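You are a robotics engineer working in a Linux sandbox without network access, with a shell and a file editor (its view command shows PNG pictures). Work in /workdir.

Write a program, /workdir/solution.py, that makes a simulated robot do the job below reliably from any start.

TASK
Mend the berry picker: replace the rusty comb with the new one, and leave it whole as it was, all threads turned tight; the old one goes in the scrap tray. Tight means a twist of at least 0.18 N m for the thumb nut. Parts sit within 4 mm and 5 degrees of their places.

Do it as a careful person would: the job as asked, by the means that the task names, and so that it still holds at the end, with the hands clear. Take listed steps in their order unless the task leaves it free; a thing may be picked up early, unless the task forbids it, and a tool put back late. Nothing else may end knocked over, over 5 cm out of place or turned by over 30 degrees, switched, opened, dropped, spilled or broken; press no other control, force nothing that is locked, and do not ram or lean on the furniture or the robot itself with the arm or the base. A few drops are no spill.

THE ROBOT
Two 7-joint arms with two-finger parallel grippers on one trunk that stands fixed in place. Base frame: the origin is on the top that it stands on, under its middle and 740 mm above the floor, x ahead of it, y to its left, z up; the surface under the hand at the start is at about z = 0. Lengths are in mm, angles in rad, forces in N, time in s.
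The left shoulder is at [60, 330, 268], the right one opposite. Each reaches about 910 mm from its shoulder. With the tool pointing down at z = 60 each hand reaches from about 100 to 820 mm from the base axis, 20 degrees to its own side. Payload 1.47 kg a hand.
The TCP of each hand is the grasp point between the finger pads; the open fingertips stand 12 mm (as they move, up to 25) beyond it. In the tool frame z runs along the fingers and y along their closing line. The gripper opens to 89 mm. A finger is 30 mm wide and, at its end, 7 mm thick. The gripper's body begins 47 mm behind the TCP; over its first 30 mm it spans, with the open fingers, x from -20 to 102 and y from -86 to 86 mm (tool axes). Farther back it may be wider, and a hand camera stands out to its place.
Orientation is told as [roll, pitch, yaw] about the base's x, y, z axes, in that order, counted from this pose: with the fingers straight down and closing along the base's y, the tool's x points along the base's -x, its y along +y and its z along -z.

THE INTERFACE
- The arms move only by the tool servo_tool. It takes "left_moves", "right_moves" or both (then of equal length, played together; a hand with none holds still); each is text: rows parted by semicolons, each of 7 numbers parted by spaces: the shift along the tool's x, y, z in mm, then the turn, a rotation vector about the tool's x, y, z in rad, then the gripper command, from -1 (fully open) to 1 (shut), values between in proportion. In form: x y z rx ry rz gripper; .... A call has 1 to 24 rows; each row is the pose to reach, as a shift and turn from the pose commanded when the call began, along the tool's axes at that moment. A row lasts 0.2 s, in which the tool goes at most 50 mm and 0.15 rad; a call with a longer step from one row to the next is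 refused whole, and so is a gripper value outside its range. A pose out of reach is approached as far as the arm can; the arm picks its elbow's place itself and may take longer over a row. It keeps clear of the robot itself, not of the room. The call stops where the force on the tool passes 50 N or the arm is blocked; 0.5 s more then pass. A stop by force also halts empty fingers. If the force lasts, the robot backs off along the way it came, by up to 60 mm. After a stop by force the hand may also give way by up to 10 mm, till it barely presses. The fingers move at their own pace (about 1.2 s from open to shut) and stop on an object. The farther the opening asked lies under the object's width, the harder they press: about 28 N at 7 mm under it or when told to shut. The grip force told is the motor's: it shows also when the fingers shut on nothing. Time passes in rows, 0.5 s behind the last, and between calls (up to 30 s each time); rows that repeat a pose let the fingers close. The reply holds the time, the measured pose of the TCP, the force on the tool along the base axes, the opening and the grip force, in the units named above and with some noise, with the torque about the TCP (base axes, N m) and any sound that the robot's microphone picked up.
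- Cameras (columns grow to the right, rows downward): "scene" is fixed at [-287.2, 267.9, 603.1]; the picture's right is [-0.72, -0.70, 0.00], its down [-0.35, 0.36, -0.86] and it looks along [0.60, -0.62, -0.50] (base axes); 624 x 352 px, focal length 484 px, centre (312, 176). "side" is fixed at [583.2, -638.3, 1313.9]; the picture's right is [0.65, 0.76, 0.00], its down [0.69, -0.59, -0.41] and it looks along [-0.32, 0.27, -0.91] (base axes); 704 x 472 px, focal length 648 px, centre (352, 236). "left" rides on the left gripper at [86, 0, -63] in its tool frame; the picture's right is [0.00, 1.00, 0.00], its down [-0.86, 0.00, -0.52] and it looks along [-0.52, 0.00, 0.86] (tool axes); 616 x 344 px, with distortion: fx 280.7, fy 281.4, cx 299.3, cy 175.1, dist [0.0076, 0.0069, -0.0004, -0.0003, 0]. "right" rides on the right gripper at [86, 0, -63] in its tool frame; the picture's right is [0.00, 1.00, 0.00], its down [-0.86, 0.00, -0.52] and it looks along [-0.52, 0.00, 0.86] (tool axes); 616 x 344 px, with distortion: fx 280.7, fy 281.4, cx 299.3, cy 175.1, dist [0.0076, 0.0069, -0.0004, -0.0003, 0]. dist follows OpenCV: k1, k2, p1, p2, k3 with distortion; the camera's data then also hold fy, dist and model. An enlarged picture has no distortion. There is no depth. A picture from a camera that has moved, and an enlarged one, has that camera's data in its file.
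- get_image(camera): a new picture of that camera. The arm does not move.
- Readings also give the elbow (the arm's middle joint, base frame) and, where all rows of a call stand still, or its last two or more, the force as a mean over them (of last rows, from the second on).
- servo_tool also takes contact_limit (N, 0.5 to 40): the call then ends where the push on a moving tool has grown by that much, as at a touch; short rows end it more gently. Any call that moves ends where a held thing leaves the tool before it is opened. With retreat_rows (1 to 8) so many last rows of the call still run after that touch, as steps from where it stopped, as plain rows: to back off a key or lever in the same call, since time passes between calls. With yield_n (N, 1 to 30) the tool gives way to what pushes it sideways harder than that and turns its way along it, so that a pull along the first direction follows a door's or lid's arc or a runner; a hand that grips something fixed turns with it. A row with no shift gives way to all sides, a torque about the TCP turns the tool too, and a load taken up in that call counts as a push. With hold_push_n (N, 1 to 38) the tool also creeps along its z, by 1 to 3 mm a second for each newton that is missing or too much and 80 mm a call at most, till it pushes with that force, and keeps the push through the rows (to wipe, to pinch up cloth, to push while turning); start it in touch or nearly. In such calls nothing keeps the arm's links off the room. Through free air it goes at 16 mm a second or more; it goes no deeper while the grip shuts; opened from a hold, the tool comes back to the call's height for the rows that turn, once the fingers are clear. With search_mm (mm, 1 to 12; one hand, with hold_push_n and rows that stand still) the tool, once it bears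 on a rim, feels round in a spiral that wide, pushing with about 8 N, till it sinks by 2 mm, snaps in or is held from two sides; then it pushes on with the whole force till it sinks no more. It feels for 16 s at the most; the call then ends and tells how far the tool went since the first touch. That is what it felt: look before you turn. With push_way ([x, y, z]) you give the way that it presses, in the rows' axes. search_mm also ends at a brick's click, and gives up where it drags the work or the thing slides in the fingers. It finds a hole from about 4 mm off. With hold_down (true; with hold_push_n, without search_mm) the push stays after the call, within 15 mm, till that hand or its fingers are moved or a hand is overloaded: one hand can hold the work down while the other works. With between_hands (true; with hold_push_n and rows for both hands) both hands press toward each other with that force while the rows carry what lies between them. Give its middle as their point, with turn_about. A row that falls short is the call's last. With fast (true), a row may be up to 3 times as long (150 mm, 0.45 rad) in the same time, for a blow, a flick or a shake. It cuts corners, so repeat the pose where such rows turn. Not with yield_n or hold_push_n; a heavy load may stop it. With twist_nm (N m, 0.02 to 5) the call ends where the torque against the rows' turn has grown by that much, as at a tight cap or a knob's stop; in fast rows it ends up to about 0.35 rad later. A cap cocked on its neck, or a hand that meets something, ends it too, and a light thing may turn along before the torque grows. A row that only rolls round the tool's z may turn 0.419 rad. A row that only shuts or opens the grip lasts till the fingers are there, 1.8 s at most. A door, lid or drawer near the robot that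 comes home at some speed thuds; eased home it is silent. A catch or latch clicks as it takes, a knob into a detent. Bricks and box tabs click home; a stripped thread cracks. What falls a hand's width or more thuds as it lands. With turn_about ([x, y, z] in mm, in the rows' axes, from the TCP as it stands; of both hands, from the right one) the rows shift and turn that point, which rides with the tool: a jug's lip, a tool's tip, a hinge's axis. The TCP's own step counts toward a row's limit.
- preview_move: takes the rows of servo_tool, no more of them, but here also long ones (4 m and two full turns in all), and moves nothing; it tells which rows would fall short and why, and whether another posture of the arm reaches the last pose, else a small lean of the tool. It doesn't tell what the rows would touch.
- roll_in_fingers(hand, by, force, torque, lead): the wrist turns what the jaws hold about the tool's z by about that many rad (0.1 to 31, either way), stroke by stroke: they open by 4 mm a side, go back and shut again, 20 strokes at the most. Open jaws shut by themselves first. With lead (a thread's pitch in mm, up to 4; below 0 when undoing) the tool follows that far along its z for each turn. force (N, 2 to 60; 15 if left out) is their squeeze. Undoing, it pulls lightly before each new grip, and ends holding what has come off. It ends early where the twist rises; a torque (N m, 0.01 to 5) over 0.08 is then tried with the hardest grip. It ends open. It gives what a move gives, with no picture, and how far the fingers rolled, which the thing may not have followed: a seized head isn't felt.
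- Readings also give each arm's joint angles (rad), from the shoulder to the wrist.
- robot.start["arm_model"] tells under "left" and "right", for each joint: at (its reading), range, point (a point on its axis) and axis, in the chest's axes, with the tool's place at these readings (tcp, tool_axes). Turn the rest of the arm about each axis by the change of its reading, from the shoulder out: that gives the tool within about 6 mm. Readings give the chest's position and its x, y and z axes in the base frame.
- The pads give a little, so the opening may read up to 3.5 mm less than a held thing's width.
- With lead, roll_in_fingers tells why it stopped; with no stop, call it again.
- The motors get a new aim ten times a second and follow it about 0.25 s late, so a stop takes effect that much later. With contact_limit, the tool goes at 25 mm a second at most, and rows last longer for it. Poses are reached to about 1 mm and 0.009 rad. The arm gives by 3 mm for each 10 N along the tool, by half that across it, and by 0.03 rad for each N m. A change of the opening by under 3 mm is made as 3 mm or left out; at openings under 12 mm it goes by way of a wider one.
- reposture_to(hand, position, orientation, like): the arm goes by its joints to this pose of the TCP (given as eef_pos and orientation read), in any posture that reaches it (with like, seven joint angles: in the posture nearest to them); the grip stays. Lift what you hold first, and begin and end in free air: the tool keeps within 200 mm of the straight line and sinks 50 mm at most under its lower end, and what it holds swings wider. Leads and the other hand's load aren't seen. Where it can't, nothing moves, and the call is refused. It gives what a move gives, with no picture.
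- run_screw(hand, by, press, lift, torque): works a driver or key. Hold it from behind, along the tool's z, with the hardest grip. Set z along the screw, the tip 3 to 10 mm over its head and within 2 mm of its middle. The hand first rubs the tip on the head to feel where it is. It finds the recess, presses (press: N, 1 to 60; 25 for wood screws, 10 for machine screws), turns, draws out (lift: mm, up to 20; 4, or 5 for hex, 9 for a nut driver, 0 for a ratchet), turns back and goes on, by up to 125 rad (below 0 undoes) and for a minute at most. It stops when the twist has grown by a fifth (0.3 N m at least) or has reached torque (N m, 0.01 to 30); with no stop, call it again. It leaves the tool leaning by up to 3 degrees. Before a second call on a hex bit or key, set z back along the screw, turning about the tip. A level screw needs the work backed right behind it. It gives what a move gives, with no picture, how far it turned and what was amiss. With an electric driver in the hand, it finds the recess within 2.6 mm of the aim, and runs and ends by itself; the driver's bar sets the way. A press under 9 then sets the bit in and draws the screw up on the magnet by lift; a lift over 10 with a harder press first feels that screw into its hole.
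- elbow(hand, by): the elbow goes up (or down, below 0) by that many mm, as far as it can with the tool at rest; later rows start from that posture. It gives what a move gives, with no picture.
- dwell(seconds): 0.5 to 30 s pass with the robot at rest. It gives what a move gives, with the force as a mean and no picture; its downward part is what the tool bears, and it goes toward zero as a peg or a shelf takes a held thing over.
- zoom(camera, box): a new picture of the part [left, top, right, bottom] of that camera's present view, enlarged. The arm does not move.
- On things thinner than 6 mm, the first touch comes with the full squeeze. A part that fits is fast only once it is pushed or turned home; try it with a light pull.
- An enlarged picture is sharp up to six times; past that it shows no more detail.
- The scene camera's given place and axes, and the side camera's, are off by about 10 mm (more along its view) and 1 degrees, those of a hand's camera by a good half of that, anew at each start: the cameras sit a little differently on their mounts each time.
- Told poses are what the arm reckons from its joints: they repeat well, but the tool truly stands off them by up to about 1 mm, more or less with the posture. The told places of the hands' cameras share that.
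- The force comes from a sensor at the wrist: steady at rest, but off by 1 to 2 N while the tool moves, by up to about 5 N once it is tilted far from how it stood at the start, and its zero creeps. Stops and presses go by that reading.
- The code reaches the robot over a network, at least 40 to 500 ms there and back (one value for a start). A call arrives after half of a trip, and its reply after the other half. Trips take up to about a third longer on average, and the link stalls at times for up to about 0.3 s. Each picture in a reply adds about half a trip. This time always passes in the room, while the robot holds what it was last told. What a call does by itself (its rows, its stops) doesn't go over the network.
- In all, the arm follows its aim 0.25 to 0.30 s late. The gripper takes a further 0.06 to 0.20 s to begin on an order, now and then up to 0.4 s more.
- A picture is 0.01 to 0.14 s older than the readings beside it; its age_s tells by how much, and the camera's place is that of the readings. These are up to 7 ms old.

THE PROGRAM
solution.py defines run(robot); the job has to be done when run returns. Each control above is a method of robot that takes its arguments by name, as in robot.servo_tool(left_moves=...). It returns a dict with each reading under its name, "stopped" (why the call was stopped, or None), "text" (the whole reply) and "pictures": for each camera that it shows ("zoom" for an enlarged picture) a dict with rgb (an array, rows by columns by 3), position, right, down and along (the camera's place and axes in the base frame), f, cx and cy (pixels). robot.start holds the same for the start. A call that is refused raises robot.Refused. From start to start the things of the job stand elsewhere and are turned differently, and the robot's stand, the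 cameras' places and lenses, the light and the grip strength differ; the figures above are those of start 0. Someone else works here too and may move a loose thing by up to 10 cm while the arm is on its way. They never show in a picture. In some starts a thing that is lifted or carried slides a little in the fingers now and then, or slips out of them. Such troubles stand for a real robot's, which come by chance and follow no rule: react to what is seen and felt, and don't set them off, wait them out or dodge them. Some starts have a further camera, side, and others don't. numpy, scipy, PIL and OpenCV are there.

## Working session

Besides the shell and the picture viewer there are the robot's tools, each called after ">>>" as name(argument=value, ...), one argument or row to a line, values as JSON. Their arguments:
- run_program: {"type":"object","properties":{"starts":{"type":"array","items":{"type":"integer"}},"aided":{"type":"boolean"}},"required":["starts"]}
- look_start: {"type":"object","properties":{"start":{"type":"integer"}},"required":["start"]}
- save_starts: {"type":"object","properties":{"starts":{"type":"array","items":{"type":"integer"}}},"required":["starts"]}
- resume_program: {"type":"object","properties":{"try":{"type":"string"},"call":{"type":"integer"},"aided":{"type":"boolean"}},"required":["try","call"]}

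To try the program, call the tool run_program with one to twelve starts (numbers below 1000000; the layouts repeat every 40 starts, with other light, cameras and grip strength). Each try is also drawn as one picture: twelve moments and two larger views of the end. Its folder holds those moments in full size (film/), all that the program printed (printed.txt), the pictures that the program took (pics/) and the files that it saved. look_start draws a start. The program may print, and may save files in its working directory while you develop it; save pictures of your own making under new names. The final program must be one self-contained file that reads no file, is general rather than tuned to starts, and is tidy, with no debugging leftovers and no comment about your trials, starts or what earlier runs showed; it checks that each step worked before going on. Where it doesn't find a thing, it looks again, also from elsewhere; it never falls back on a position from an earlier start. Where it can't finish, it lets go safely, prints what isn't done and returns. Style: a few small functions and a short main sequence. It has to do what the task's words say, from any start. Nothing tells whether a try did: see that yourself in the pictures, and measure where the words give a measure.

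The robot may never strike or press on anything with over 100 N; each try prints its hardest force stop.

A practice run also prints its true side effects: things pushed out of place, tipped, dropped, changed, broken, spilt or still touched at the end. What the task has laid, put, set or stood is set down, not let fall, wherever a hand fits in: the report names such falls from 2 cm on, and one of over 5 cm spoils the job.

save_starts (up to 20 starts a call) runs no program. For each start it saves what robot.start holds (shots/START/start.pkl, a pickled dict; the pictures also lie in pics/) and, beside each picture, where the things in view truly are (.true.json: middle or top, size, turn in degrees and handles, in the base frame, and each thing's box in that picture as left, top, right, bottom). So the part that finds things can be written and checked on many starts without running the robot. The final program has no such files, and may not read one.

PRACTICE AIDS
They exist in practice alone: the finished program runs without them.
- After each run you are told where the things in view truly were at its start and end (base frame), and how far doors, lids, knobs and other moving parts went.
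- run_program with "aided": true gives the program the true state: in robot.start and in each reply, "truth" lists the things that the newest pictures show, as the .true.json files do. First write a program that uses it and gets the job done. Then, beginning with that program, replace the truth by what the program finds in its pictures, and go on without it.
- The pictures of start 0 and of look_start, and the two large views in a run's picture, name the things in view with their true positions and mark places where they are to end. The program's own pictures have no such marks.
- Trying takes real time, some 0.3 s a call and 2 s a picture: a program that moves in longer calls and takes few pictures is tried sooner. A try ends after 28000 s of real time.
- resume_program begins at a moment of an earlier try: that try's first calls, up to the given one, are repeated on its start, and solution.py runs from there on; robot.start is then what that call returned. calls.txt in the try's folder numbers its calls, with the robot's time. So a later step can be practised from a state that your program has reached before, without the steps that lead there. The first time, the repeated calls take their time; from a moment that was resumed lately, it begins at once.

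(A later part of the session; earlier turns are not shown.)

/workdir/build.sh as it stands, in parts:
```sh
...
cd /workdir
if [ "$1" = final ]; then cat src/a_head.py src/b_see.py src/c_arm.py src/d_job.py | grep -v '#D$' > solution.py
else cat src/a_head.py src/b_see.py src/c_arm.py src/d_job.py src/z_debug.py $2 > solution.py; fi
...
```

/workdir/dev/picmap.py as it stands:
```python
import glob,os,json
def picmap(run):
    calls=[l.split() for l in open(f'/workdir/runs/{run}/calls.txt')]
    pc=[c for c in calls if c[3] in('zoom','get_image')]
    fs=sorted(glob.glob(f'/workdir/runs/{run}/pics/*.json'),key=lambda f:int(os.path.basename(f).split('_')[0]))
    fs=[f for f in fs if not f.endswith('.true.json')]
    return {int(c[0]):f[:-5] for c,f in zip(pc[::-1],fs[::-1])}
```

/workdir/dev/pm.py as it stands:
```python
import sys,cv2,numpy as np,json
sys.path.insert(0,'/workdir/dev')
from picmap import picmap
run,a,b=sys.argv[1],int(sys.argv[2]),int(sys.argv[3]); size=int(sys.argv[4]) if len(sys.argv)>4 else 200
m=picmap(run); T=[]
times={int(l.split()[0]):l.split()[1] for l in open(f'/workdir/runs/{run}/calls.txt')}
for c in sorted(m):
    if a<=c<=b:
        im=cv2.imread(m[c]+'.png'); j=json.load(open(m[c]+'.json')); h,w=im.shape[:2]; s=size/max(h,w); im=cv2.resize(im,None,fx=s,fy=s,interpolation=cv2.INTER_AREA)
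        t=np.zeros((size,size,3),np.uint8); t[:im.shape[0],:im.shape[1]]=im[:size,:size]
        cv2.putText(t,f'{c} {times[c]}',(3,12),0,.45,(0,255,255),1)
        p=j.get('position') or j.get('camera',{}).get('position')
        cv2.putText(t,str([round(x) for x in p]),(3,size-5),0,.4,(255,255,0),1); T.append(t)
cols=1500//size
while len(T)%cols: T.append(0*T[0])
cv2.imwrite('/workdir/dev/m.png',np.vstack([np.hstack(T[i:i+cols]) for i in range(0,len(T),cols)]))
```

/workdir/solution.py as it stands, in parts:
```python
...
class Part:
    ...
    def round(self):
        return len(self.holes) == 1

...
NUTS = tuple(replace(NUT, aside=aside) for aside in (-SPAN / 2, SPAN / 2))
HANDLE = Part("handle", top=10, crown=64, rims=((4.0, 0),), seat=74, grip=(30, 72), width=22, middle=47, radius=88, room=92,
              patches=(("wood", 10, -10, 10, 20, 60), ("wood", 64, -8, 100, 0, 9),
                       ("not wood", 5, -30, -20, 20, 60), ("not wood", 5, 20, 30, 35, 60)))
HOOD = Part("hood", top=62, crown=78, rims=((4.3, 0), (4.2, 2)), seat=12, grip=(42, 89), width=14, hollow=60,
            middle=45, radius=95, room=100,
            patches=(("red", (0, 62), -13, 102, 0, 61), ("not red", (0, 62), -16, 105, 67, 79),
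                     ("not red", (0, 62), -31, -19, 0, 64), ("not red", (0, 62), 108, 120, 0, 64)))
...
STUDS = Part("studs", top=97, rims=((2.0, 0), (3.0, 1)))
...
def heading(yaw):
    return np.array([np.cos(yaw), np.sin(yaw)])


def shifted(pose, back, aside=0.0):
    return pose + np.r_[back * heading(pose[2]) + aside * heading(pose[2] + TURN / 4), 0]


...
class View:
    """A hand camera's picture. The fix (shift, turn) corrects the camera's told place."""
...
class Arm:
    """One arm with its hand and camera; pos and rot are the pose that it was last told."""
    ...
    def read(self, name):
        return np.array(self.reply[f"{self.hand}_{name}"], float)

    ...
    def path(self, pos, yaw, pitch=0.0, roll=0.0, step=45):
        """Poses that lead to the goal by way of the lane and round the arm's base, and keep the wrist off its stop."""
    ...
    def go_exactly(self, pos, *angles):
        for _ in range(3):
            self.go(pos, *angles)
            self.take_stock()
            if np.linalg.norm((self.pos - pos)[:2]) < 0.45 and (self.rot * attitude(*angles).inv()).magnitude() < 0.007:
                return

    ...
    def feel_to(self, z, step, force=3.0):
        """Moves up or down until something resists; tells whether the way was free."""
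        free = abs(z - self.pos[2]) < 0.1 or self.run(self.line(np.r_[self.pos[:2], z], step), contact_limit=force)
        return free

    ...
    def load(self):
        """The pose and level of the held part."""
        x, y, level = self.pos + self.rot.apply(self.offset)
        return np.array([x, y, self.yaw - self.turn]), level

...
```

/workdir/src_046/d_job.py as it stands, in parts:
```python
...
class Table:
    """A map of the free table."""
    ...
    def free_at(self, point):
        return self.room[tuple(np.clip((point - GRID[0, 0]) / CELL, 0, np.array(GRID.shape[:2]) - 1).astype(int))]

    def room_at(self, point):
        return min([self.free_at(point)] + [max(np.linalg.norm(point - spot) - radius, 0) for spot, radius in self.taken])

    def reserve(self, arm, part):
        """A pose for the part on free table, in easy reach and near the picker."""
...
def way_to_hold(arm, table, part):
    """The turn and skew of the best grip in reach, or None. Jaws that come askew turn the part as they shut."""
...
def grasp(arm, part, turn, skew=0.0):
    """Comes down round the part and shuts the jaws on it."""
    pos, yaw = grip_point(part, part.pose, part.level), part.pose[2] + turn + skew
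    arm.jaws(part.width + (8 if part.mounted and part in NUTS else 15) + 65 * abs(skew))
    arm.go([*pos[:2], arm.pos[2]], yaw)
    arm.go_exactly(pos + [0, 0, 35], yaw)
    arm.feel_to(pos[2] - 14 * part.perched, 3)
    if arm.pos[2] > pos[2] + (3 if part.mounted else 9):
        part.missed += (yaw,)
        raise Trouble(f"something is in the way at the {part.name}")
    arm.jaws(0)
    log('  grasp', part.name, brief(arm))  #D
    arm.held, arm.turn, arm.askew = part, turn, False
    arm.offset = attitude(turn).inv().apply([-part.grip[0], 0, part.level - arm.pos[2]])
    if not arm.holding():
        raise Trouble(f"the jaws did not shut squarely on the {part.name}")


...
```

View /workdir/dev/m.png

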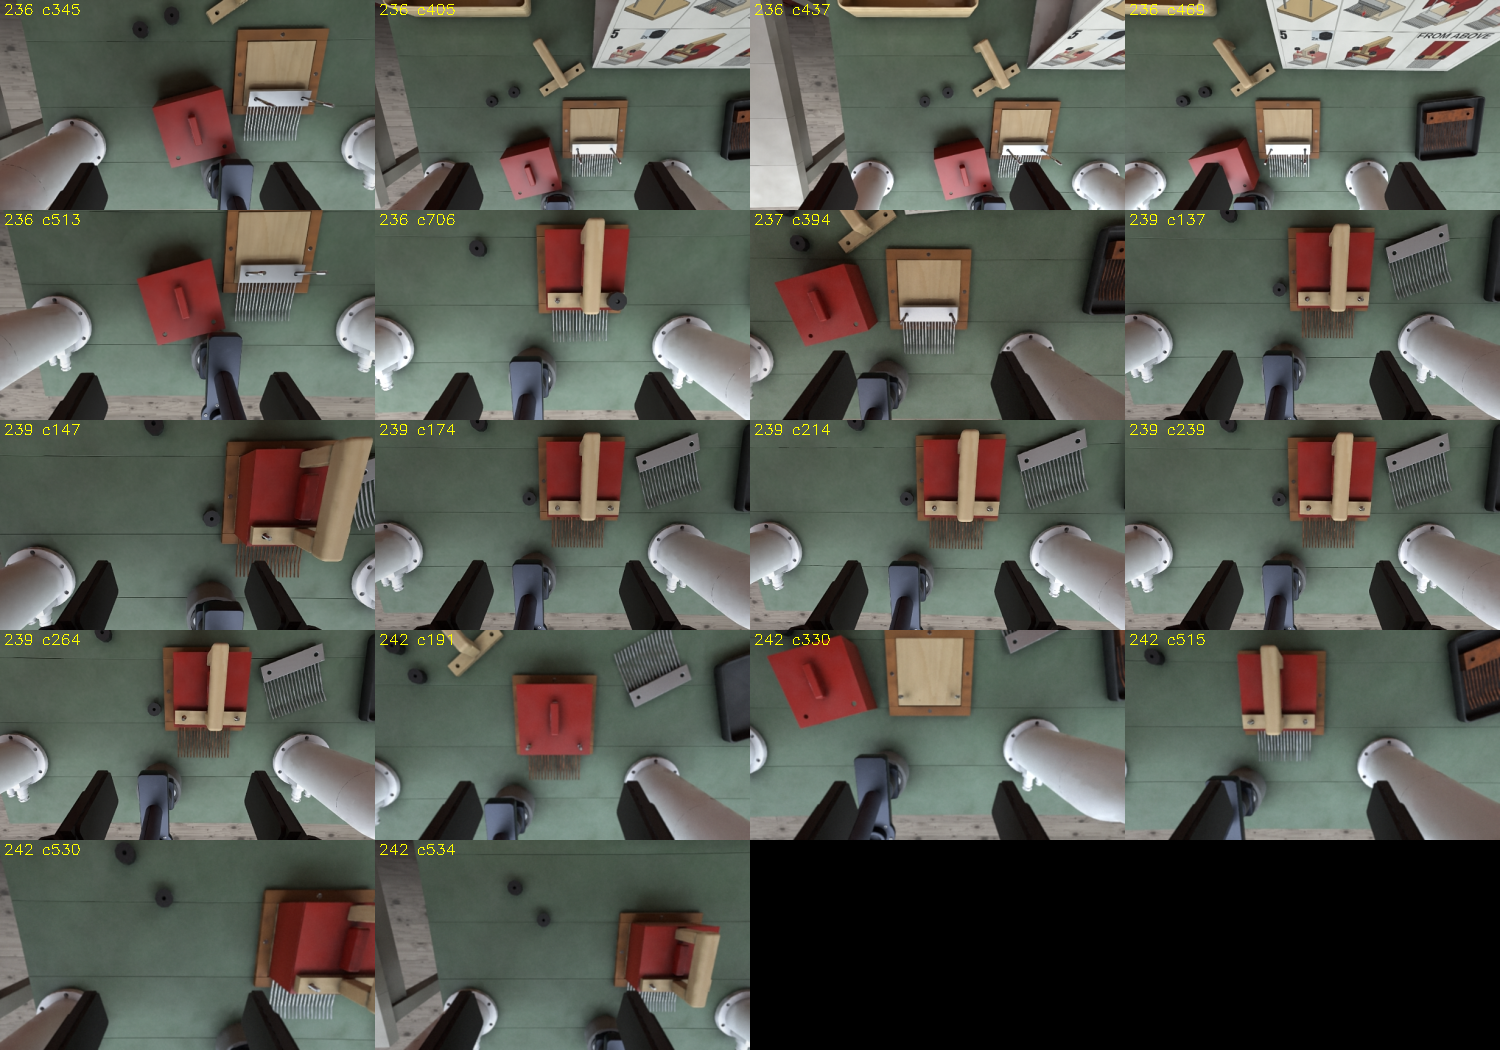

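```bash
cd /workdir; python3 dev/pm.py 046_start239 128 295 250; awk '$1>=152 && $1<=292 {printf "%s:%s:%s ", $1,$2,substr($4,1,3)}' runs/046_start239/calls.txt; echo
```

```text
152:402.9:pre 153:404.8:ser 154:406.5:ser 155:407.7:dwe 156:407.9:zoo 157:409.0:ser 158:414.3:ser 159:415.5:dwe 160:415.6:zoo 161:417.1:ser 162:418.0:ser 163:418.9:ser 164:420.1:dwe 165:421.0:ser 166:422.2:dwe 167:424.2:ser 168:425.4:dwe 169:426.5:ser 170:428.4:ser 171:429.3:ser 172:431.1:ser 173:432.2:dwe 174:432.4:get 175:433.1:pre 176:434.8:ser 177:438.0:ser 178:439.1:dwe 179:439.3:zoo 180:440.3:ser 181:445.7:ser 182:446.9:dwe 183:447.1:zoo 184:448.6:ser 185:449.5:ser 186:450.5:ser 187:451.6:dwe 188:452.8:ser 189:454.7:ser 190:455.6:ser 191:458.6:ser 192:459.7:dwe 193:460.9:dwe 194:461.1:get 195:461.8:pre 196:463.5:ser 197:466.4:ser 198:467.6:dwe 199:467.8:zoo 200:468.8:ser 201:474.1:ser 202:475.3:dwe 203:475.4:zoo 204:476.9:ser 205:477.8:ser 206:478.7:ser 207:479.9:dwe 208:481.0:ser 209:482.9:ser 210:483.9:ser 211:486.8:ser 212:488.2:dwe 213:489.4:dwe 214:489.5:get 215:490.2:pre 216:491.9:ser 217:494.8:ser 218:496.0:dwe 219:496.2:zoo 220:497.2:ser 221:502.5:ser 222:503.7:dwe 223:503.9:zoo 224:505.3:ser 225:506.2:ser 226:507.2:ser 227:508.3:dwe 228:509.3:ser 229:510.5:dwe 230:511.4:ser 231:512.5:dwe 232:513.6:ser 233:514.8:dwe 234:515.9:ser 235:517.8:ser 236:518.8:ser 237:521.7:ser 238:522.8:dwe 239:523.0:get 240:523.7:pre 241:525.4:ser 242:530.1:ser 243:531.3:dwe 244:531.5:zoo 245:532.5:ser 246:537.9:ser 247:539.0:dwe 248:539.2:zoo 249:540.6:ser 250:541.5:ser 251:542.5:ser 252:543.6:dwe 253:544.6:ser 254:545.8:dwe 255:546.7:ser 256:547.9:dwe 257:550.0:ser 258:551.2:dwe 259:552.3:ser 260:554.3:ser 261:555.2:ser 262:559.9:ser 263:561.1:dwe 264:561.3:get 265:561.9:pre 266:562.1:pre 267:563.8:ser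 268:566.7:ser 269:567.9:dwe 270:568.1:zoo 271:569.1:ser 272:574.5:ser 273:575.8:dwe 274:576.0:zoo 275:577.2:ser 276:578.2:ser 277:579.1:ser 278:580.3:dwe 279:581.2:ser 280:582.4:dwe 281:585.5:ser 282:587.4:ser 283:589.4:ser 284:590.5:dwe 285:591.7:dwe 286:591.9:zoo 287:597.5:ser 288:598.7:dwe 289:599.9:dwe 290:600.0:zoo 291:605.7:ser 292:609.4:ser 
```

View /workdir/dev/m.png

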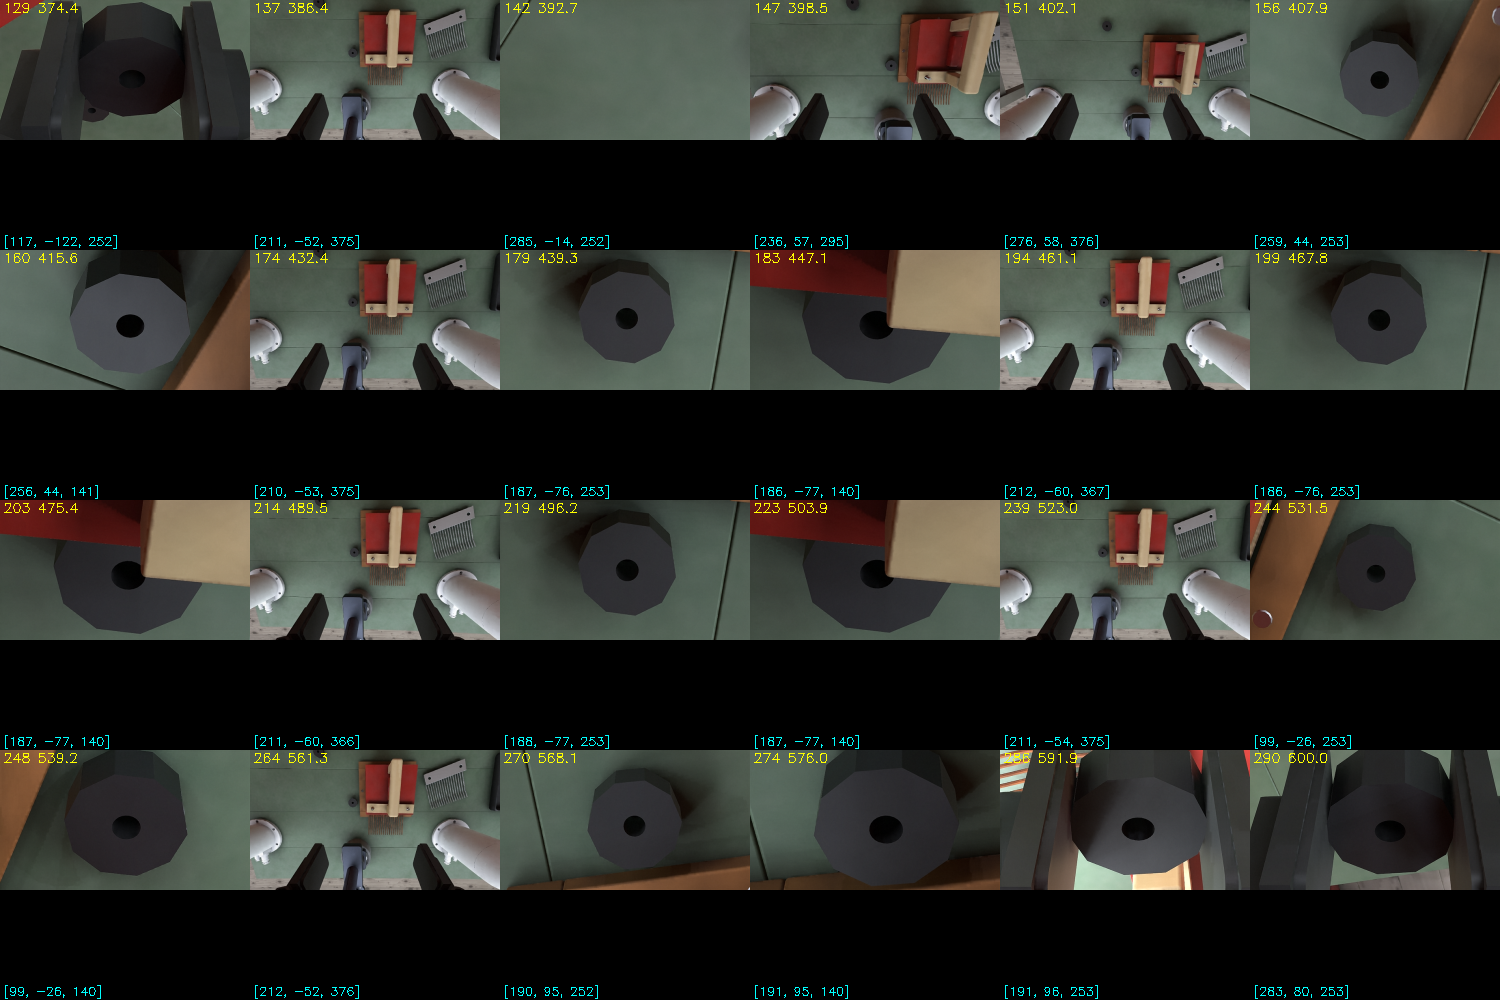

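```bash
cd /workdir; grep -n 'room_at\|\.taken' src/d_job.py | cut -c1-120; python3 - <<'E'
p='src/d_job.py'; s=open(p).read()
old='''        return min([self.free_at(point)] + [max(np.linalg.norm(point - spot) - radius, 0) for spot, radius in self.taken])
'''
assert old in s
s=s.replace(old,'''        """The free table round a point, short of the parts that now lie on it."""
        gaps = [np.linalg.norm(point - shifted(part.pose, part.middle)[:2]) - part.radius
                for part in (HOOD, HANDLE, *NUTS) if not part.mounted]
        return max(min([self.free_at(point), *gaps]), 0)
''')
old='''    arm.go_exactly(pos + [0, 0, 35], yaw)
    arm.feel_to(pos[2] - 14'''
assert old in s
s=s.replace(old,'''    arm.go_exactly(pos + [0, 0, 35 if part.mounted else 50], yaw)
    arm.feel_to(pos[2] - 14''')
open(p,'w').write(s)
E
./build.sh final; diff final_046.py solution.py
cat > dev/way239.py <<'E'
import sys,numpy as np
sys.path[:0]=['/workdir','/workdir/dev']
import importlib,json,cv2
from picmap import picmap
for mod in ('final_046','solution'):
    S=importlib.import_module(mod); m=picmap('046_start239')
    def pic(c):
        j=json.load(open(m[c]+'.json')); j=j.get('camera',j) if 'position' not in j else j
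        d={k:(np.array(v) if isinstance(v,list) else v) for k,v in j.items()}; d['rgb']=cv2.imread(m[c]+'.png')[...,::-1]; return d
    table=S.Table([S.View(pic(c),np.zeros(6)) for c in (37,41,45)])
    arm=S.Arm.__new__(S.Arm); arm.shoulder=np.array([60.,330]); arm.side=1; arm.reaches=lambda *a:True
    S.STUDS.pose=np.array([170.,-100,0])
    for p in (S.HOOD,S.HANDLE,*S.NUTS): p.spot=table.reserve(arm,p)
    a,b=S.NUTS; a.mounted=b.mounted=False; a.level=b.level=0; a.pose=a.spot
    for xy in ((180,9),(240,0),(100,10),(330,-100),(200,-200)):
        b.pose=np.array([*xy,0.]); t=S.way_to_hold(arm,table,b); print(mod,xy,'camera at',(b.pose[:2]-86*S.heading(sum(t))).round())
E
python3 dev/way239.py
```

```text
156:        self.taken = []
161:    def room_at(self, point):
162:        return min([self.free_at(point)] + [max(np.linalg.norm(point - spot) - radius, 0) for spot, radius in self.t
168:                       + [np.linalg.norm(GRID - spot, axis=2) - radius - part.radius for spot, radius in self.taken]
173:        self.taken.append((GRID[best], part.radius))
194:        camera, *sides = (table.room_at(shifted(np.r_[pos[:2], yaw], *to)[:2]) for to in ((-125, 0), (0, 65), (0, -6
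1190 solution.py
608c608,611
<         return min([self.free_at(point)] + [max(np.linalg.norm(point - spot) - radius, 0) for spot, radius in self.taken])
---
>         """The free table round a point, short of the parts that now lie on it."""
>         gaps = [np.linalg.norm(point - shifted(part.pose, part.middle)[:2]) - part.radius
>                 for part in (HOOD, HANDLE, *NUTS) if not part.mounted]
>         return max(min([self.free_at(point), *gaps]), 0)
655c658
<     arm.go_exactly(pos + [0, 0, 35], yaw)
---
>     arm.go_exactly(pos + [0, 0, 35 if part.mounted else 50], yaw)
final_046 (180, 9) camera at [266.   9.]
final_046 (240, 0) camera at [154.   0.]
final_046 (100, 10) camera at [127. -72.]
final_046 (330, -100) camera at [ 357. -182.]
final_046 (200, -200) camera at [ 286. -200.]
solution (180, 9) camera at [153.  91.]
solution (240, 0) camera at [326.  -0.]
solution (100, 10) camera at [170.  61.]
solution (330, -100) camera at [ 357. -182.]
solution (200, -200) camera at [ 286. -200.]
```

```bash
cd /workdir && diff final_046.py solution.py; wc -l solution.py; awk 'length>130' solution.py | head; ls runs | tail -3
```

```text
608c608,611
<         return min([self.free_at(point)] + [max(np.linalg.norm(point - spot) - radius, 0) for spot, radius in self.taken])
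---
>         """The free table round a point, short of the parts that now lie on it."""
>         gaps = [np.linalg.norm(point - shifted(part.pose, part.middle)[:2]) - part.radius
>                 for part in (HOOD, HANDLE, *NUTS) if not part.mounted]
>         return max(min([self.free_at(point), *gaps]), 0)
655c658
<     arm.go_exactly(pos + [0, 0, 35], yaw)
---
>     arm.go_exactly(pos + [0, 0, 35 if part.mounted else 50], yaw)
1190 solution.py
046_start244
046_start257
046_start260
```

>>> run_program(
  starts=[245,246,247,248,249,250,251,252,253,254,255,256],
)

```text
start 245: the program ran to its end; ended at 1421 s after 703 calls; force stops 0; side effects: none; picture: runs/047_start245/film.png
truly, at the start (base frame, mm): new comb middle [240.0, 55.0, 7.0], turned -159.0 degrees; picker hood middle [265.0, 250.0, 51.0], turned -90.0 degrees; picker handle middle [267.0, 250.0, 106.0], turned -90.0 degrees; thumb nut middle [220.0, 296.0, 92.0], turned -90.0 degrees; thumb nut middle [220.0, 204.0, 92.0], turned -90.0 degrees; rusty comb middle [178.0, 250.0, 19.0], turned -90.0 degrees; scrap tray top [373.0, -173.0, 4.0], turned -79.0 degrees; picker leaflet middle [538.0, 164.0, 133.0], turned -99.0 degrees; berry punnet middle [620.0, 550.0, 35.0], turned -90.0 degrees; picker sole middle [265.0, 250.0, 49.0], turned -90.0 degrees; scrap tray middle [373.0, -173.0, 11.0], turned -79.0 degrees
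truly, at the end (base frame, mm): new comb middle [177.0, 249.0, 19.0], turned -89.0 degrees; picker hood middle [263.0, 251.0, 51.0], turned -90.0 degrees; picker handle middle [266.0, 251.0, 106.0], turned -90.0 degrees; thumb nut middle [219.0, 297.0, 92.0], turned 67.0 degrees; thumb nut middle [219.0, 205.0, 92.0], turned 18.0 degrees; rusty comb middle [385.0, -170.0, 11.0], turned 98.0 degrees; scrap tray top [373.0, -173.0, 4.0], turned -79.0 degrees; picker sole middle [264.0, 251.0, 49.0], turned -90.0 degrees; picker leaflet middle [538.0, 164.0, 133.0], turned -99.0 degrees
The picker is mended.

start 246: the program ran to its end; ended at 1261 s after 651 calls; force stops 0; side effects: none; picture: runs/047_start246/film.png
truly, at the start (base frame, mm): new comb middle [389.0, 100.0, 7.0], turned -81.0 degrees; picker hood middle [265.0, 250.0, 51.0], turned -90.0 degrees; picker handle middle [267.0, 250.0, 106.0], turned -90.0 degrees; thumb nut middle [220.0, 296.0, 92.0], turned -90.0 degrees; thumb nut middle [220.0, 204.0, 92.0], turned -90.0 degrees; rusty comb middle [178.0, 250.0, 19.0], turned -90.0 degrees; scrap tray top [212.0, -120.0, 4.0], turned -105.0 degrees; picker leaflet middle [608.0, 179.0, 133.0], turned -93.0 degrees; berry punnet middle [620.0, 550.0, 35.0], turned -90.0 degrees; scrap tray middle [212.0, -120.0, 11.0], turned -105.0 degrees; picker sole middle [265.0, 250.0, 49.0], turned -90.0 degrees
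truly, at the end (base frame, mm): new comb middle [178.0, 249.0, 19.0], turned -89.0 degrees; picker hood middle [264.0, 250.0, 51.0], turned -90.0 degrees; picker handle middle [266.0, 251.0, 106.0], turned -90.0 degrees; thumb nut middle [219.0, 296.0, 92.0], turned 129.0 degrees; thumb nut middle [220.0, 204.0, 92.0], turned 113.0 degrees; rusty comb middle [218.0, -121.0, 11.0], turned 75.0 degrees; scrap tray top [212.0, -120.0, 4.0], turned -105.0 degrees; picker sole middle [264.0, 251.0, 49.0], turned -90.0 degrees; picker leaflet middle [608.0, 179.0, 133.0], turned -93.0 degrees
The picker is mended.

start 247: the program ran to its end; ended at 1278 s after 650 calls; force stops 0; side effects: none; picture: runs/047_start247/film.png
truly, at the start (base frame, mm): new comb middle [226.0, 70.0, 7.0], turned 140.0 degrees; picker hood middle [265.0, 250.0, 51.0], turned -90.0 degrees; picker handle middle [267.0, 250.0, 106.0], turned -90.0 degrees; thumb nut middle [220.0, 296.0, 92.0], turned -90.0 degrees; thumb nut middle [220.0, 204.0, 92.0], turned -90.0 degrees; rusty comb middle [178.0, 250.0, 19.0], turned -90.0 degrees; scrap tray top [316.0, -179.0, 4.0], turned -57.0 degrees; picker leaflet middle [563.0, 149.0, 133.0], turned -91.0 degrees; picker sole middle [265.0, 250.0, 49.0], turned -90.0 degrees; scrap tray middle [316.0, -179.0, 11.0], turned -57.0 degrees; berry punnet middle [620.0, 550.0, 35.0], turned -90.0 degrees
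truly, at the end (base frame, mm): new comb middle [178.0, 252.0, 19.0], turned -90.0 degrees; picker hood middle [264.0, 251.0, 51.0], turned -90.0 degrees; picker handle middle [265.0, 251.0, 106.0], turned -90.0 degrees; thumb nut middle [219.0, 297.0, 92.0], turned 107.0 degrees; thumb nut middle [219.0, 205.0, 92.0], turned 88.0 degrees; rusty comb middle [324.0, -175.0, 11.0], turned 120.0 degrees; scrap tray top [316.0, -179.0, 4.0], turned -57.0 degrees; picker sole middle [264.0, 251.0, 49.0], turned -90.0 degrees; picker leaflet middle [563.0, 149.0, 133.0], turned -91.0 degrees
The picker is mended.

start 248: the program ran to its end; ended at 1713 s after 988 calls; force stops 0; side effects: none; picture: runs/047_start248/film.png
truly, at the start (base frame, mm): new comb middle [218.0, -264.0, 7.0], turned 166.0 degrees; picker hood middle [215.0, -100.0, 51.0], turned -90.0 degrees; picker handle middle [217.0, -100.0, 106.0], turned -90.0 degrees; thumb nut middle [170.0, -54.0, 92.0], turned -90.0 degrees; thumb nut middle [170.0, -146.0, 92.0], turned -90.0 degrees; rusty comb middle [128.0, -100.0, 19.0], turned -90.0 degrees; scrap tray top [95.0, -514.0, 4.0], turned -123.0 degrees; picker leaflet middle [445.0, -312.0, 133.0], turned -82.0 degrees; picker sole middle [215.0, -100.0, 49.0], turned -90.0 degrees; berry punnet middle [570.0, -700.0, 35.0], turned -90.0 degrees; scrap tray middle [95.0, -514.0, 11.0], turned -123.0 degrees
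truly, at the end (base frame, mm): new comb middle [218.0, -264.0, 7.0], turned 166.0 degrees; picker hood middle [144.0, -33.0, 62.0], turned -50.0 degrees; picker handle middle [398.0, -6.0, 32.0], turned -60.0 degrees; thumb nut middle [308.0, 156.0, 9.0], turned 65.0 degrees; thumb nut middle [322.0, 93.0, 9.0], turned 26.0 degrees; rusty comb middle [127.0, -99.0, 16.0], turned -90.0 degrees; scrap tray top [95.0, -514.0, 4.0], turned -123.0 degrees; picker sole middle [214.0, -99.0, 49.0], turned -90.0 degrees
Stopped: something is in the way at the hood. Not done: remove (hood), scrap (rusty comb), fit (new comb), fit (hood), fit (handle), fit (thumb nut), fit (thumb nut)

start 249: the program ran to its end; ended at 1774 s after 776 calls; force stops 0; side effects: none; picture: runs/047_start249/film.png
truly, at the start (base frame, mm): new comb middle [121.0, 57.0, 7.0], turned -1.0 degrees; picker hood middle [265.0, 250.0, 51.0], turned -90.0 degrees; picker handle middle [267.0, 250.0, 106.0], turned -90.0 degrees; thumb nut middle [220.0, 296.0, 92.0], turned -90.0 degrees; thumb nut middle [220.0, 204.0, 92.0], turned -90.0 degrees; rusty comb middle [178.0, 250.0, 19.0], turned -90.0 degrees; scrap tray top [274.0, -160.0, 4.0], turned -68.0 degrees; picker leaflet middle [594.0, 75.0, 133.0], turned -86.0 degrees; berry punnet middle [620.0, 550.0, 35.0], turned -90.0 degrees; picker sole middle [265.0, 250.0, 49.0], turned -90.0 degrees; scrap tray middle [274.0, -160.0, 11.0], turned -68.0 degrees
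truly, at the end (base frame, mm): new comb middle [177.0, 251.0, 19.0], turned -89.0 degrees; picker hood middle [264.0, 251.0, 51.0], turned -90.0 degrees; picker handle middle [266.0, 252.0, 106.0], turned -90.0 degrees; thumb nut middle [219.0, 297.0, 92.0], turned 144.0 degrees; thumb nut middle [219.0, 205.0, 92.0], turned 114.0 degrees; rusty comb middle [280.0, -157.0, 11.0], turned 112.0 degrees; scrap tray top [274.0, -160.0, 4.0], turned -68.0 degrees; picker sole middle [264.0, 251.0, 49.0], turned -90.0 degrees; picker leaflet middle [594.0, 75.0, 133.0], turned -86.0 degrees
The picker is mended.

start 250: the program ran to its end; ended at 1995 s after 953 calls; force stops 0; side effects: none; picture: runs/047_start250/film.png
truly, at the start (base frame, mm): new comb middle [179.0, 95.0, 7.0], turned -2.0 degrees; picker hood middle [265.0, 250.0, 51.0], turned -90.0 degrees; picker handle middle [267.0, 250.0, 106.0], turned -90.0 degrees; thumb nut middle [220.0, 296.0, 92.0], turned -90.0 degrees; thumb nut middle [220.0, 204.0, 92.0], turned -90.0 degrees; rusty comb middle [178.0, 250.0, 19.0], turned -90.0 degrees; scrap tray top [269.0, -143.0, 4.0], turned -90.0 degrees; berry punnet middle [620.0, 550.0, 35.0], turned -90.0 degrees; picker leaflet middle [553.0, 68.0, 133.0], turned -81.0 degrees; picker sole middle [265.0, 250.0, 49.0], turned -90.0 degrees; scrap tray middle [269.0, -143.0, 11.0], turned -90.0 degrees
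truly, at the end (base frame, mm): new comb middle [178.0, 95.0, 7.0], turned -2.0 degrees; picker hood middle [342.0, 59.0, 39.0], turned -112.0 degrees; picker handle middle [433.0, -270.0, 32.0], turned -155.0 degrees; thumb nut middle [370.0, -379.0, 9.0], turned -90.0 degrees; thumb nut middle [330.0, -333.0, 9.0], turned -73.0 degrees; rusty comb middle [279.0, 144.0, 52.0], turned 70.0 degrees; scrap tray top [269.0, -143.0, 4.0], turned -90.0 degrees; picker sole middle [265.0, 250.0, 49.0], turned 90.0 degrees; picker leaflet middle [553.0, 68.0, 133.0], turned -81.0 degrees; scrap tray middle [269.0, -143.0, 11.0], turned -90.0 degrees
Stopped: something is in the way at the rusty comb. Not done: scrap (rusty comb), fit (new comb), fit (hood), fit (handle), fit (thumb nut), fit (thumb nut), turn_round (picker)

start 251: the program ran to its end; ended at 1356 s after 657 calls; force stops 0; side effects: none; picture: runs/047_start251/film.png
truly, at the start (base frame, mm): new comb middle [176.0, 64.0, 7.0], turned 39.0 degrees; picker hood middle [265.0, 250.0, 51.0], turned -90.0 degrees; picker handle middle [267.0, 250.0, 106.0], turned -90.0 degrees; thumb nut middle [220.0, 296.0, 92.0], turned -90.0 degrees; thumb nut middle [220.0, 204.0, 92.0], turned -90.0 degrees; rusty comb middle [178.0, 250.0, 19.0], turned -90.0 degrees; scrap tray top [286.0, -159.0, 4.0], turned -89.0 degrees; picker leaflet middle [580.0, 102.0, 133.0], turned -90.0 degrees; picker sole middle [265.0, 250.0, 49.0], turned -90.0 degrees; scrap tray middle [286.0, -159.0, 11.0], turned -89.0 degrees; berry punnet middle [620.0, 550.0, 35.0], turned -90.0 degrees
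truly, at the end (base frame, mm): new comb middle [177.0, 250.0, 19.0], turned -89.0 degrees; picker hood middle [264.0, 250.0, 51.0], turned -90.0 degrees; picker handle middle [265.0, 251.0, 106.0], turned -90.0 degrees; thumb nut middle [219.0, 297.0, 92.0], turned 87.0 degrees; thumb nut middle [219.0, 205.0, 92.0], turned -96.0 degrees; rusty comb middle [296.0, -159.0, 11.0], turned 90.0 degrees; scrap tray top [286.0, -159.0, 4.0], turned -89.0 degrees; picker sole middle [264.0, 251.0, 49.0], turned -90.0 degrees; picker leaflet middle [580.0, 102.0, 133.0], turned -90.0 degrees
The picker is mended.

start 252: the program ran to its end; ended at 1346 s after 654 calls; force stops 0; side effects: none; picture: runs/047_start252/film.png
truly, at the start (base frame, mm): new comb middle [172.0, 83.0, 7.0], turned 106.0 degrees; picker hood middle [265.0, 250.0, 51.0], turned -90.0 degrees; picker handle middle [267.0, 250.0, 106.0], turned -90.0 degrees; thumb nut middle [220.0, 296.0, 92.0], turned -90.0 degrees; thumb nut middle [220.0, 204.0, 92.0], turned -90.0 degrees; rusty comb middle [178.0, 250.0, 19.0], turned -90.0 degrees; scrap tray top [266.0, -190.0, 4.0], turned -114.0 degrees; picker leaflet middle [562.0, 154.0, 133.0], turned -100.0 degrees; picker sole middle [265.0, 250.0, 49.0], turned -90.0 degrees; berry punnet middle [620.0, 550.0, 35.0], turned -90.0 degrees; scrap tray middle [266.0, -190.0, 11.0], turned -114.0 degrees
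truly, at the end (base frame, mm): new comb middle [178.0, 251.0, 19.0], turned -89.0 degrees; picker hood middle [265.0, 252.0, 51.0], turned -90.0 degrees; picker handle middle [266.0, 252.0, 106.0], turned -90.0 degrees; thumb nut middle [219.0, 297.0, 92.0], turned 146.0 degrees; thumb nut middle [219.0, 205.0, 92.0], turned 115.0 degrees; rusty comb middle [277.0, -194.0, 11.0], turned 68.0 degrees; scrap tray top [266.0, -190.0, 4.0], turned -114.0 degrees; picker sole middle [264.0, 251.0, 49.0], turned -90.0 degrees; picker leaflet middle [562.0, 154.0, 133.0], turned -100.0 degrees
The picker is mended.

start 253: the program ran to its end; ended at 1326 s after 653 calls; force stops 0; side effects: none; picture: runs/047_start253/film.png
truly, at the start (base frame, mm): new comb middle [307.0, 81.0, 7.0], turned -33.0 degrees; picker hood middle [265.0, 250.0, 51.0], turned -90.0 degrees; picker handle middle [267.0, 250.0, 106.0], turned -90.0 degrees; thumb nut middle [220.0, 296.0, 92.0], turned -90.0 degrees; thumb nut middle [220.0, 204.0, 92.0], turned -90.0 degrees; rusty comb middle [178.0, 250.0, 19.0], turned -90.0 degrees; scrap tray top [228.0, -137.0, 4.0], turned -98.0 degrees; picker leaflet middle [557.0, 112.0, 133.0], turned -99.0 degrees; berry punnet middle [620.0, 550.0, 35.0], turned -90.0 degrees; scrap tray middle [228.0, -137.0, 11.0], turned -98.0 degrees; picker sole middle [265.0, 250.0, 49.0], turned -90.0 degrees
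truly, at the end (base frame, mm): new comb middle [178.0, 249.0, 19.0], turned -89.0 degrees; picker hood middle [264.0, 251.0, 51.0], turned -90.0 degrees; picker handle middle [267.0, 250.0, 106.0], turned -90.0 degrees; thumb nut middle [220.0, 297.0, 92.0], turned -77.0 degrees; thumb nut middle [220.0, 205.0, 92.0], turned 67.0 degrees; rusty comb middle [234.0, -138.0, 11.0], turned 82.0 degrees; scrap tray top [228.0, -137.0, 4.0], turned -98.0 degrees; picker sole middle [265.0, 251.0, 49.0], turned -90.0 degrees; picker leaflet middle [557.0, 112.0, 133.0], turned -99.0 degrees
The picker is mended.

start 254: the program ran to its end; ended at 1540 s after 644 calls; force stops 0; side effects: none; picture: runs/047_start254/film.png
truly, at the start (base frame, mm): new comb middle [257.0, -315.0, 7.0], turned 107.0 degrees; picker hood middle [215.0, -100.0, 51.0], turned -90.0 degrees; picker handle middle [217.0, -100.0, 106.0], turned -90.0 degrees; thumb nut middle [170.0, -54.0, 92.0], turned -90.0 degrees; thumb nut middle [170.0, -146.0, 92.0], turned -90.0 degrees; rusty comb middle [128.0, -100.0, 19.0], turned -90.0 degrees; scrap tray top [236.0, -523.0, 4.0], turned -71.0 degrees; picker leaflet middle [536.0, -194.0, 133.0], turned -93.0 degrees; picker sole middle [215.0, -100.0, 49.0], turned -90.0 degrees; scrap tray middle [236.0, -523.0, 11.0], turned -71.0 degrees; berry punnet middle [570.0, 200.0, 35.0], turned -90.0 degrees; berry punnet middle [570.0, -700.0, 35.0], turned -90.0 degrees
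truly, at the end (base frame, mm): new comb middle [129.0, -103.0, 19.0], turned -89.0 degrees; picker hood middle [215.0, -100.0, 51.0], turned -90.0 degrees; picker handle middle [218.0, -99.0, 106.0], turned -89.0 degrees; thumb nut middle [169.0, -55.0, 92.0], turned -65.0 degrees; thumb nut middle [171.0, -147.0, 92.0], turned -123.0 degrees; rusty comb middle [230.0, -520.0, 11.0], turned -75.0 degrees; scrap tray top [236.0, -523.0, 4.0], turned -71.0 degrees; picker sole middle [215.0, -100.0, 49.0], turned -89.0 degrees; picker leaflet middle [536.0, -194.0, 133.0], turned -93.0 degrees
The picker is mended.

start 255: the program ran to its end; ended at 493 s after 200 calls; force stops 0; side effects: none; picture: runs/047_start255/film.png
truly, at the start (base frame, mm): new comb middle [294.0, -286.0, 7.0], turned -100.0 degrees; picker hood middle [215.0, -100.0, 51.0], turned -90.0 degrees; picker handle middle [217.0, -100.0, 106.0], turned -90.0 degrees; thumb nut middle [170.0, -54.0, 92.0], turned -90.0 degrees; thumb nut middle [170.0, -146.0, 92.0], turned -90.0 degrees; rusty comb middle [128.0, -100.0, 19.0], turned -90.0 degrees; scrap tray top [299.0, -480.0, 4.0], turned -112.0 degrees; scrap tray middle [299.0, -480.0, 11.0], turned -112.0 degrees; picker leaflet middle [534.0, -265.0, 133.0], turned -87.0 degrees; picker sole middle [215.0, -100.0, 49.0], turned -90.0 degrees; berry punnet middle [570.0, -700.0, 35.0], turned -90.0 degrees; berry punnet middle [570.0, 200.0, 35.0], turned -90.0 degrees
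truly, at the end (base frame, mm): new comb middle [294.0, -286.0, 7.0], turned -100.0 degrees; picker hood middle [193.0, 94.0, 39.0], turned -75.0 degrees; picker handle middle [379.0, 39.0, 32.0], turned -57.0 degrees; thumb nut middle [372.0, 161.0, 9.0], turned -8.0 degrees; thumb nut middle [313.0, 145.0, 9.0], turned -23.0 degrees; rusty comb middle [127.0, -99.0, 17.0], turned -90.0 degrees; scrap tray top [299.0, -480.0, 4.0], turned -112.0 degrees
Stopped: it found no way there; nothing moved. Not done: scrap (rusty comb), fit (new comb), fit (hood), fit (handle), fit (thumb nut), fit (thumb nut)

start 256: the program ran to its end; ended at 1151 s after 571 calls; force stops 0; side effects: none; picture: runs/047_start256/film.png
truly, at the start (base frame, mm): new comb middle [198.0, -284.0, 7.0], turned -71.0 degrees; picker hood middle [215.0, -100.0, 51.0], turned -90.0 degrees; picker handle middle [217.0, -100.0, 106.0], turned -90.0 degrees; thumb nut middle [170.0, -54.0, 92.0], turned -90.0 degrees; thumb nut middle [170.0, -146.0, 92.0], turned -90.0 degrees; rusty comb middle [128.0, -100.0, 19.0], turned -90.0 degrees; scrap tray top [148.0, -520.0, 4.0], turned -85.0 degrees; picker leaflet middle [500.0, -221.0, 133.0], turned -71.0 degrees; picker sole middle [215.0, -100.0, 49.0], turned -90.0 degrees; scrap tray middle [148.0, -520.0, 11.0], turned -85.0 degrees; berry punnet middle [570.0, 200.0, 35.0], turned -90.0 degrees; berry punnet middle [570.0, -700.0, 35.0], turned -90.0 degrees
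truly, at the end (base frame, mm): new comb middle [130.0, -101.0, 19.0], turned -89.0 degrees; picker hood middle [216.0, -100.0, 51.0], turned -89.0 degrees; picker handle middle [218.0, -100.0, 106.0], turned -90.0 degrees; thumb nut middle [170.0, -54.0, 92.0], turned -55.0 degrees; thumb nut middle [171.0, -146.0, 92.0], turned -136.0 degrees; rusty comb middle [147.0, -521.0, 11.0], turned -82.0 degrees; scrap tray top [148.0, -520.0, 4.0], turned -85.0 degrees; picker sole middle [216.0, -99.0, 49.0], turned -90.0 degrees; picker leaflet middle [500.0, -221.0, 133.0], turned -71.0 degrees
The picker is mended.
```

```bash
cd /workdir && for s in 248 250 255; do echo == $s; cat runs/047_start$s/printed.txt; grep -n "get_image\|reposture\|stop" runs/047_start$s/calls.txt | cut -c1-170 | tail -25; ls runs/047_start$s/pics | wc -l; done; tail -25 runs/047_start255/calls.txt | cut -c1-220
```

```text
== 248
Stopped: something is in the way at the hood. Not done: remove (hood), scrap (rusty comb), fit (new comb), fit (hood), fit (handle), fit (thumb nut), fit (thumb nut)
696:696 1241.0 s get_image
700:700 1249.3 s get_image
704:704 1255.1 s get_image
743:743 1298.7 s get_image
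747:747 1304.7 s get_image
758:758 1322.3 s get_image
762:762 1328.2 s get_image
766:766 1337.7 s get_image
770:770 1350.1 s get_image
789:789 1396.3 s get_image
800:800 1414.6 s get_image
832:832 1460.2 s get_image
852:852 1489.3 s get_image
887:887 1531.9 s get_image
905:905 1558.5 s get_image
909:909 1564.7 s get_image
913:913 1571.0 s get_image
917:917 1579.5 s get_image
921:921 1585.4 s get_image
942:942 1610.9 s get_image
946:946 1617.0 s get_image
957:957 1636.4 s get_image
961:961 1642.5 s get_image
965:965 1651.8 s get_image
969:969 1664.4 s get_image
456
== 250
Stopped: something is in the way at the rusty comb. Not done: scrap (rusty comb), fit (new comb), fit (hood), fit (handle), fit (thumb nut), fit (thumb nut), turn_round (picker)
709:709 1501.2 s get_image
713:713 1508.5 s get_image
738:738 1544.4 s get_image
742:742 1551.5 s get_image
746:746 1558.7 s get_image
750:750 1569.1 s get_image
754:754 1586.1 s get_image
778:778 1646.6 s get_image
782:782 1653.9 s get_image
786:786 1671.4 s get_image
798:798 1699.3 s get_image
827:827 1752.0 s get_image
839:839 1769.9 s get_image
851:851 1789.9 s get_image
869:869 1817.8 s get_image
873:873 1825.0 s get_image
877:877 1832.6 s get_image
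881:881 1843.0 s get_image
885:885 1850.1 s get_image
889:889 1857.3 s get_image
914:914 1891.3 s get_image
918:918 1898.5 s get_image
922:922 1905.5 s get_image
926:926 1915.8 s get_image
930:930 1931.5 s get_image
422
== 255
Stopped: it found no way there; nothing moved. Not done: scrap (rusty comb), fit (new comb), fit (hood), fit (handle), fit (thumb nut), fit (thumb nut)
3:3 8.8 s reposture_to
5:5 14.5 s reposture_to
9:9 19.9 s get_image
37:37 60.2 s get_image
41:41 65.0 s get_image
45:45 69.8 s get_image
80
175 451.0 s servo_tool
176 452.4 s dwell
177 455.5 s servo_tool
178 457.3 s servo_tool
179 459.5 s servo_tool
180 460.9 s servo_tool
181 462.1 s dwell
182 463.3 s dwell
183 463.5 s zoom
184 463.8 s zoom
185 466.1 s servo_tool
186 467.4 s dwell
187 468.6 s dwell
188 468.8 s zoom
189 469.2 s zoom
190 474.9 s servo_tool
191 476.5 s servo_tool
192 479.9 s servo_tool
193 481.1 s dwell
194 482.7 s servo_tool
195 484.3 s servo_tool
196 486.6 s servo_tool
197 490.0 s servo_tool
198 491.8 s servo_tool
199 492.9 s servo_tool
```

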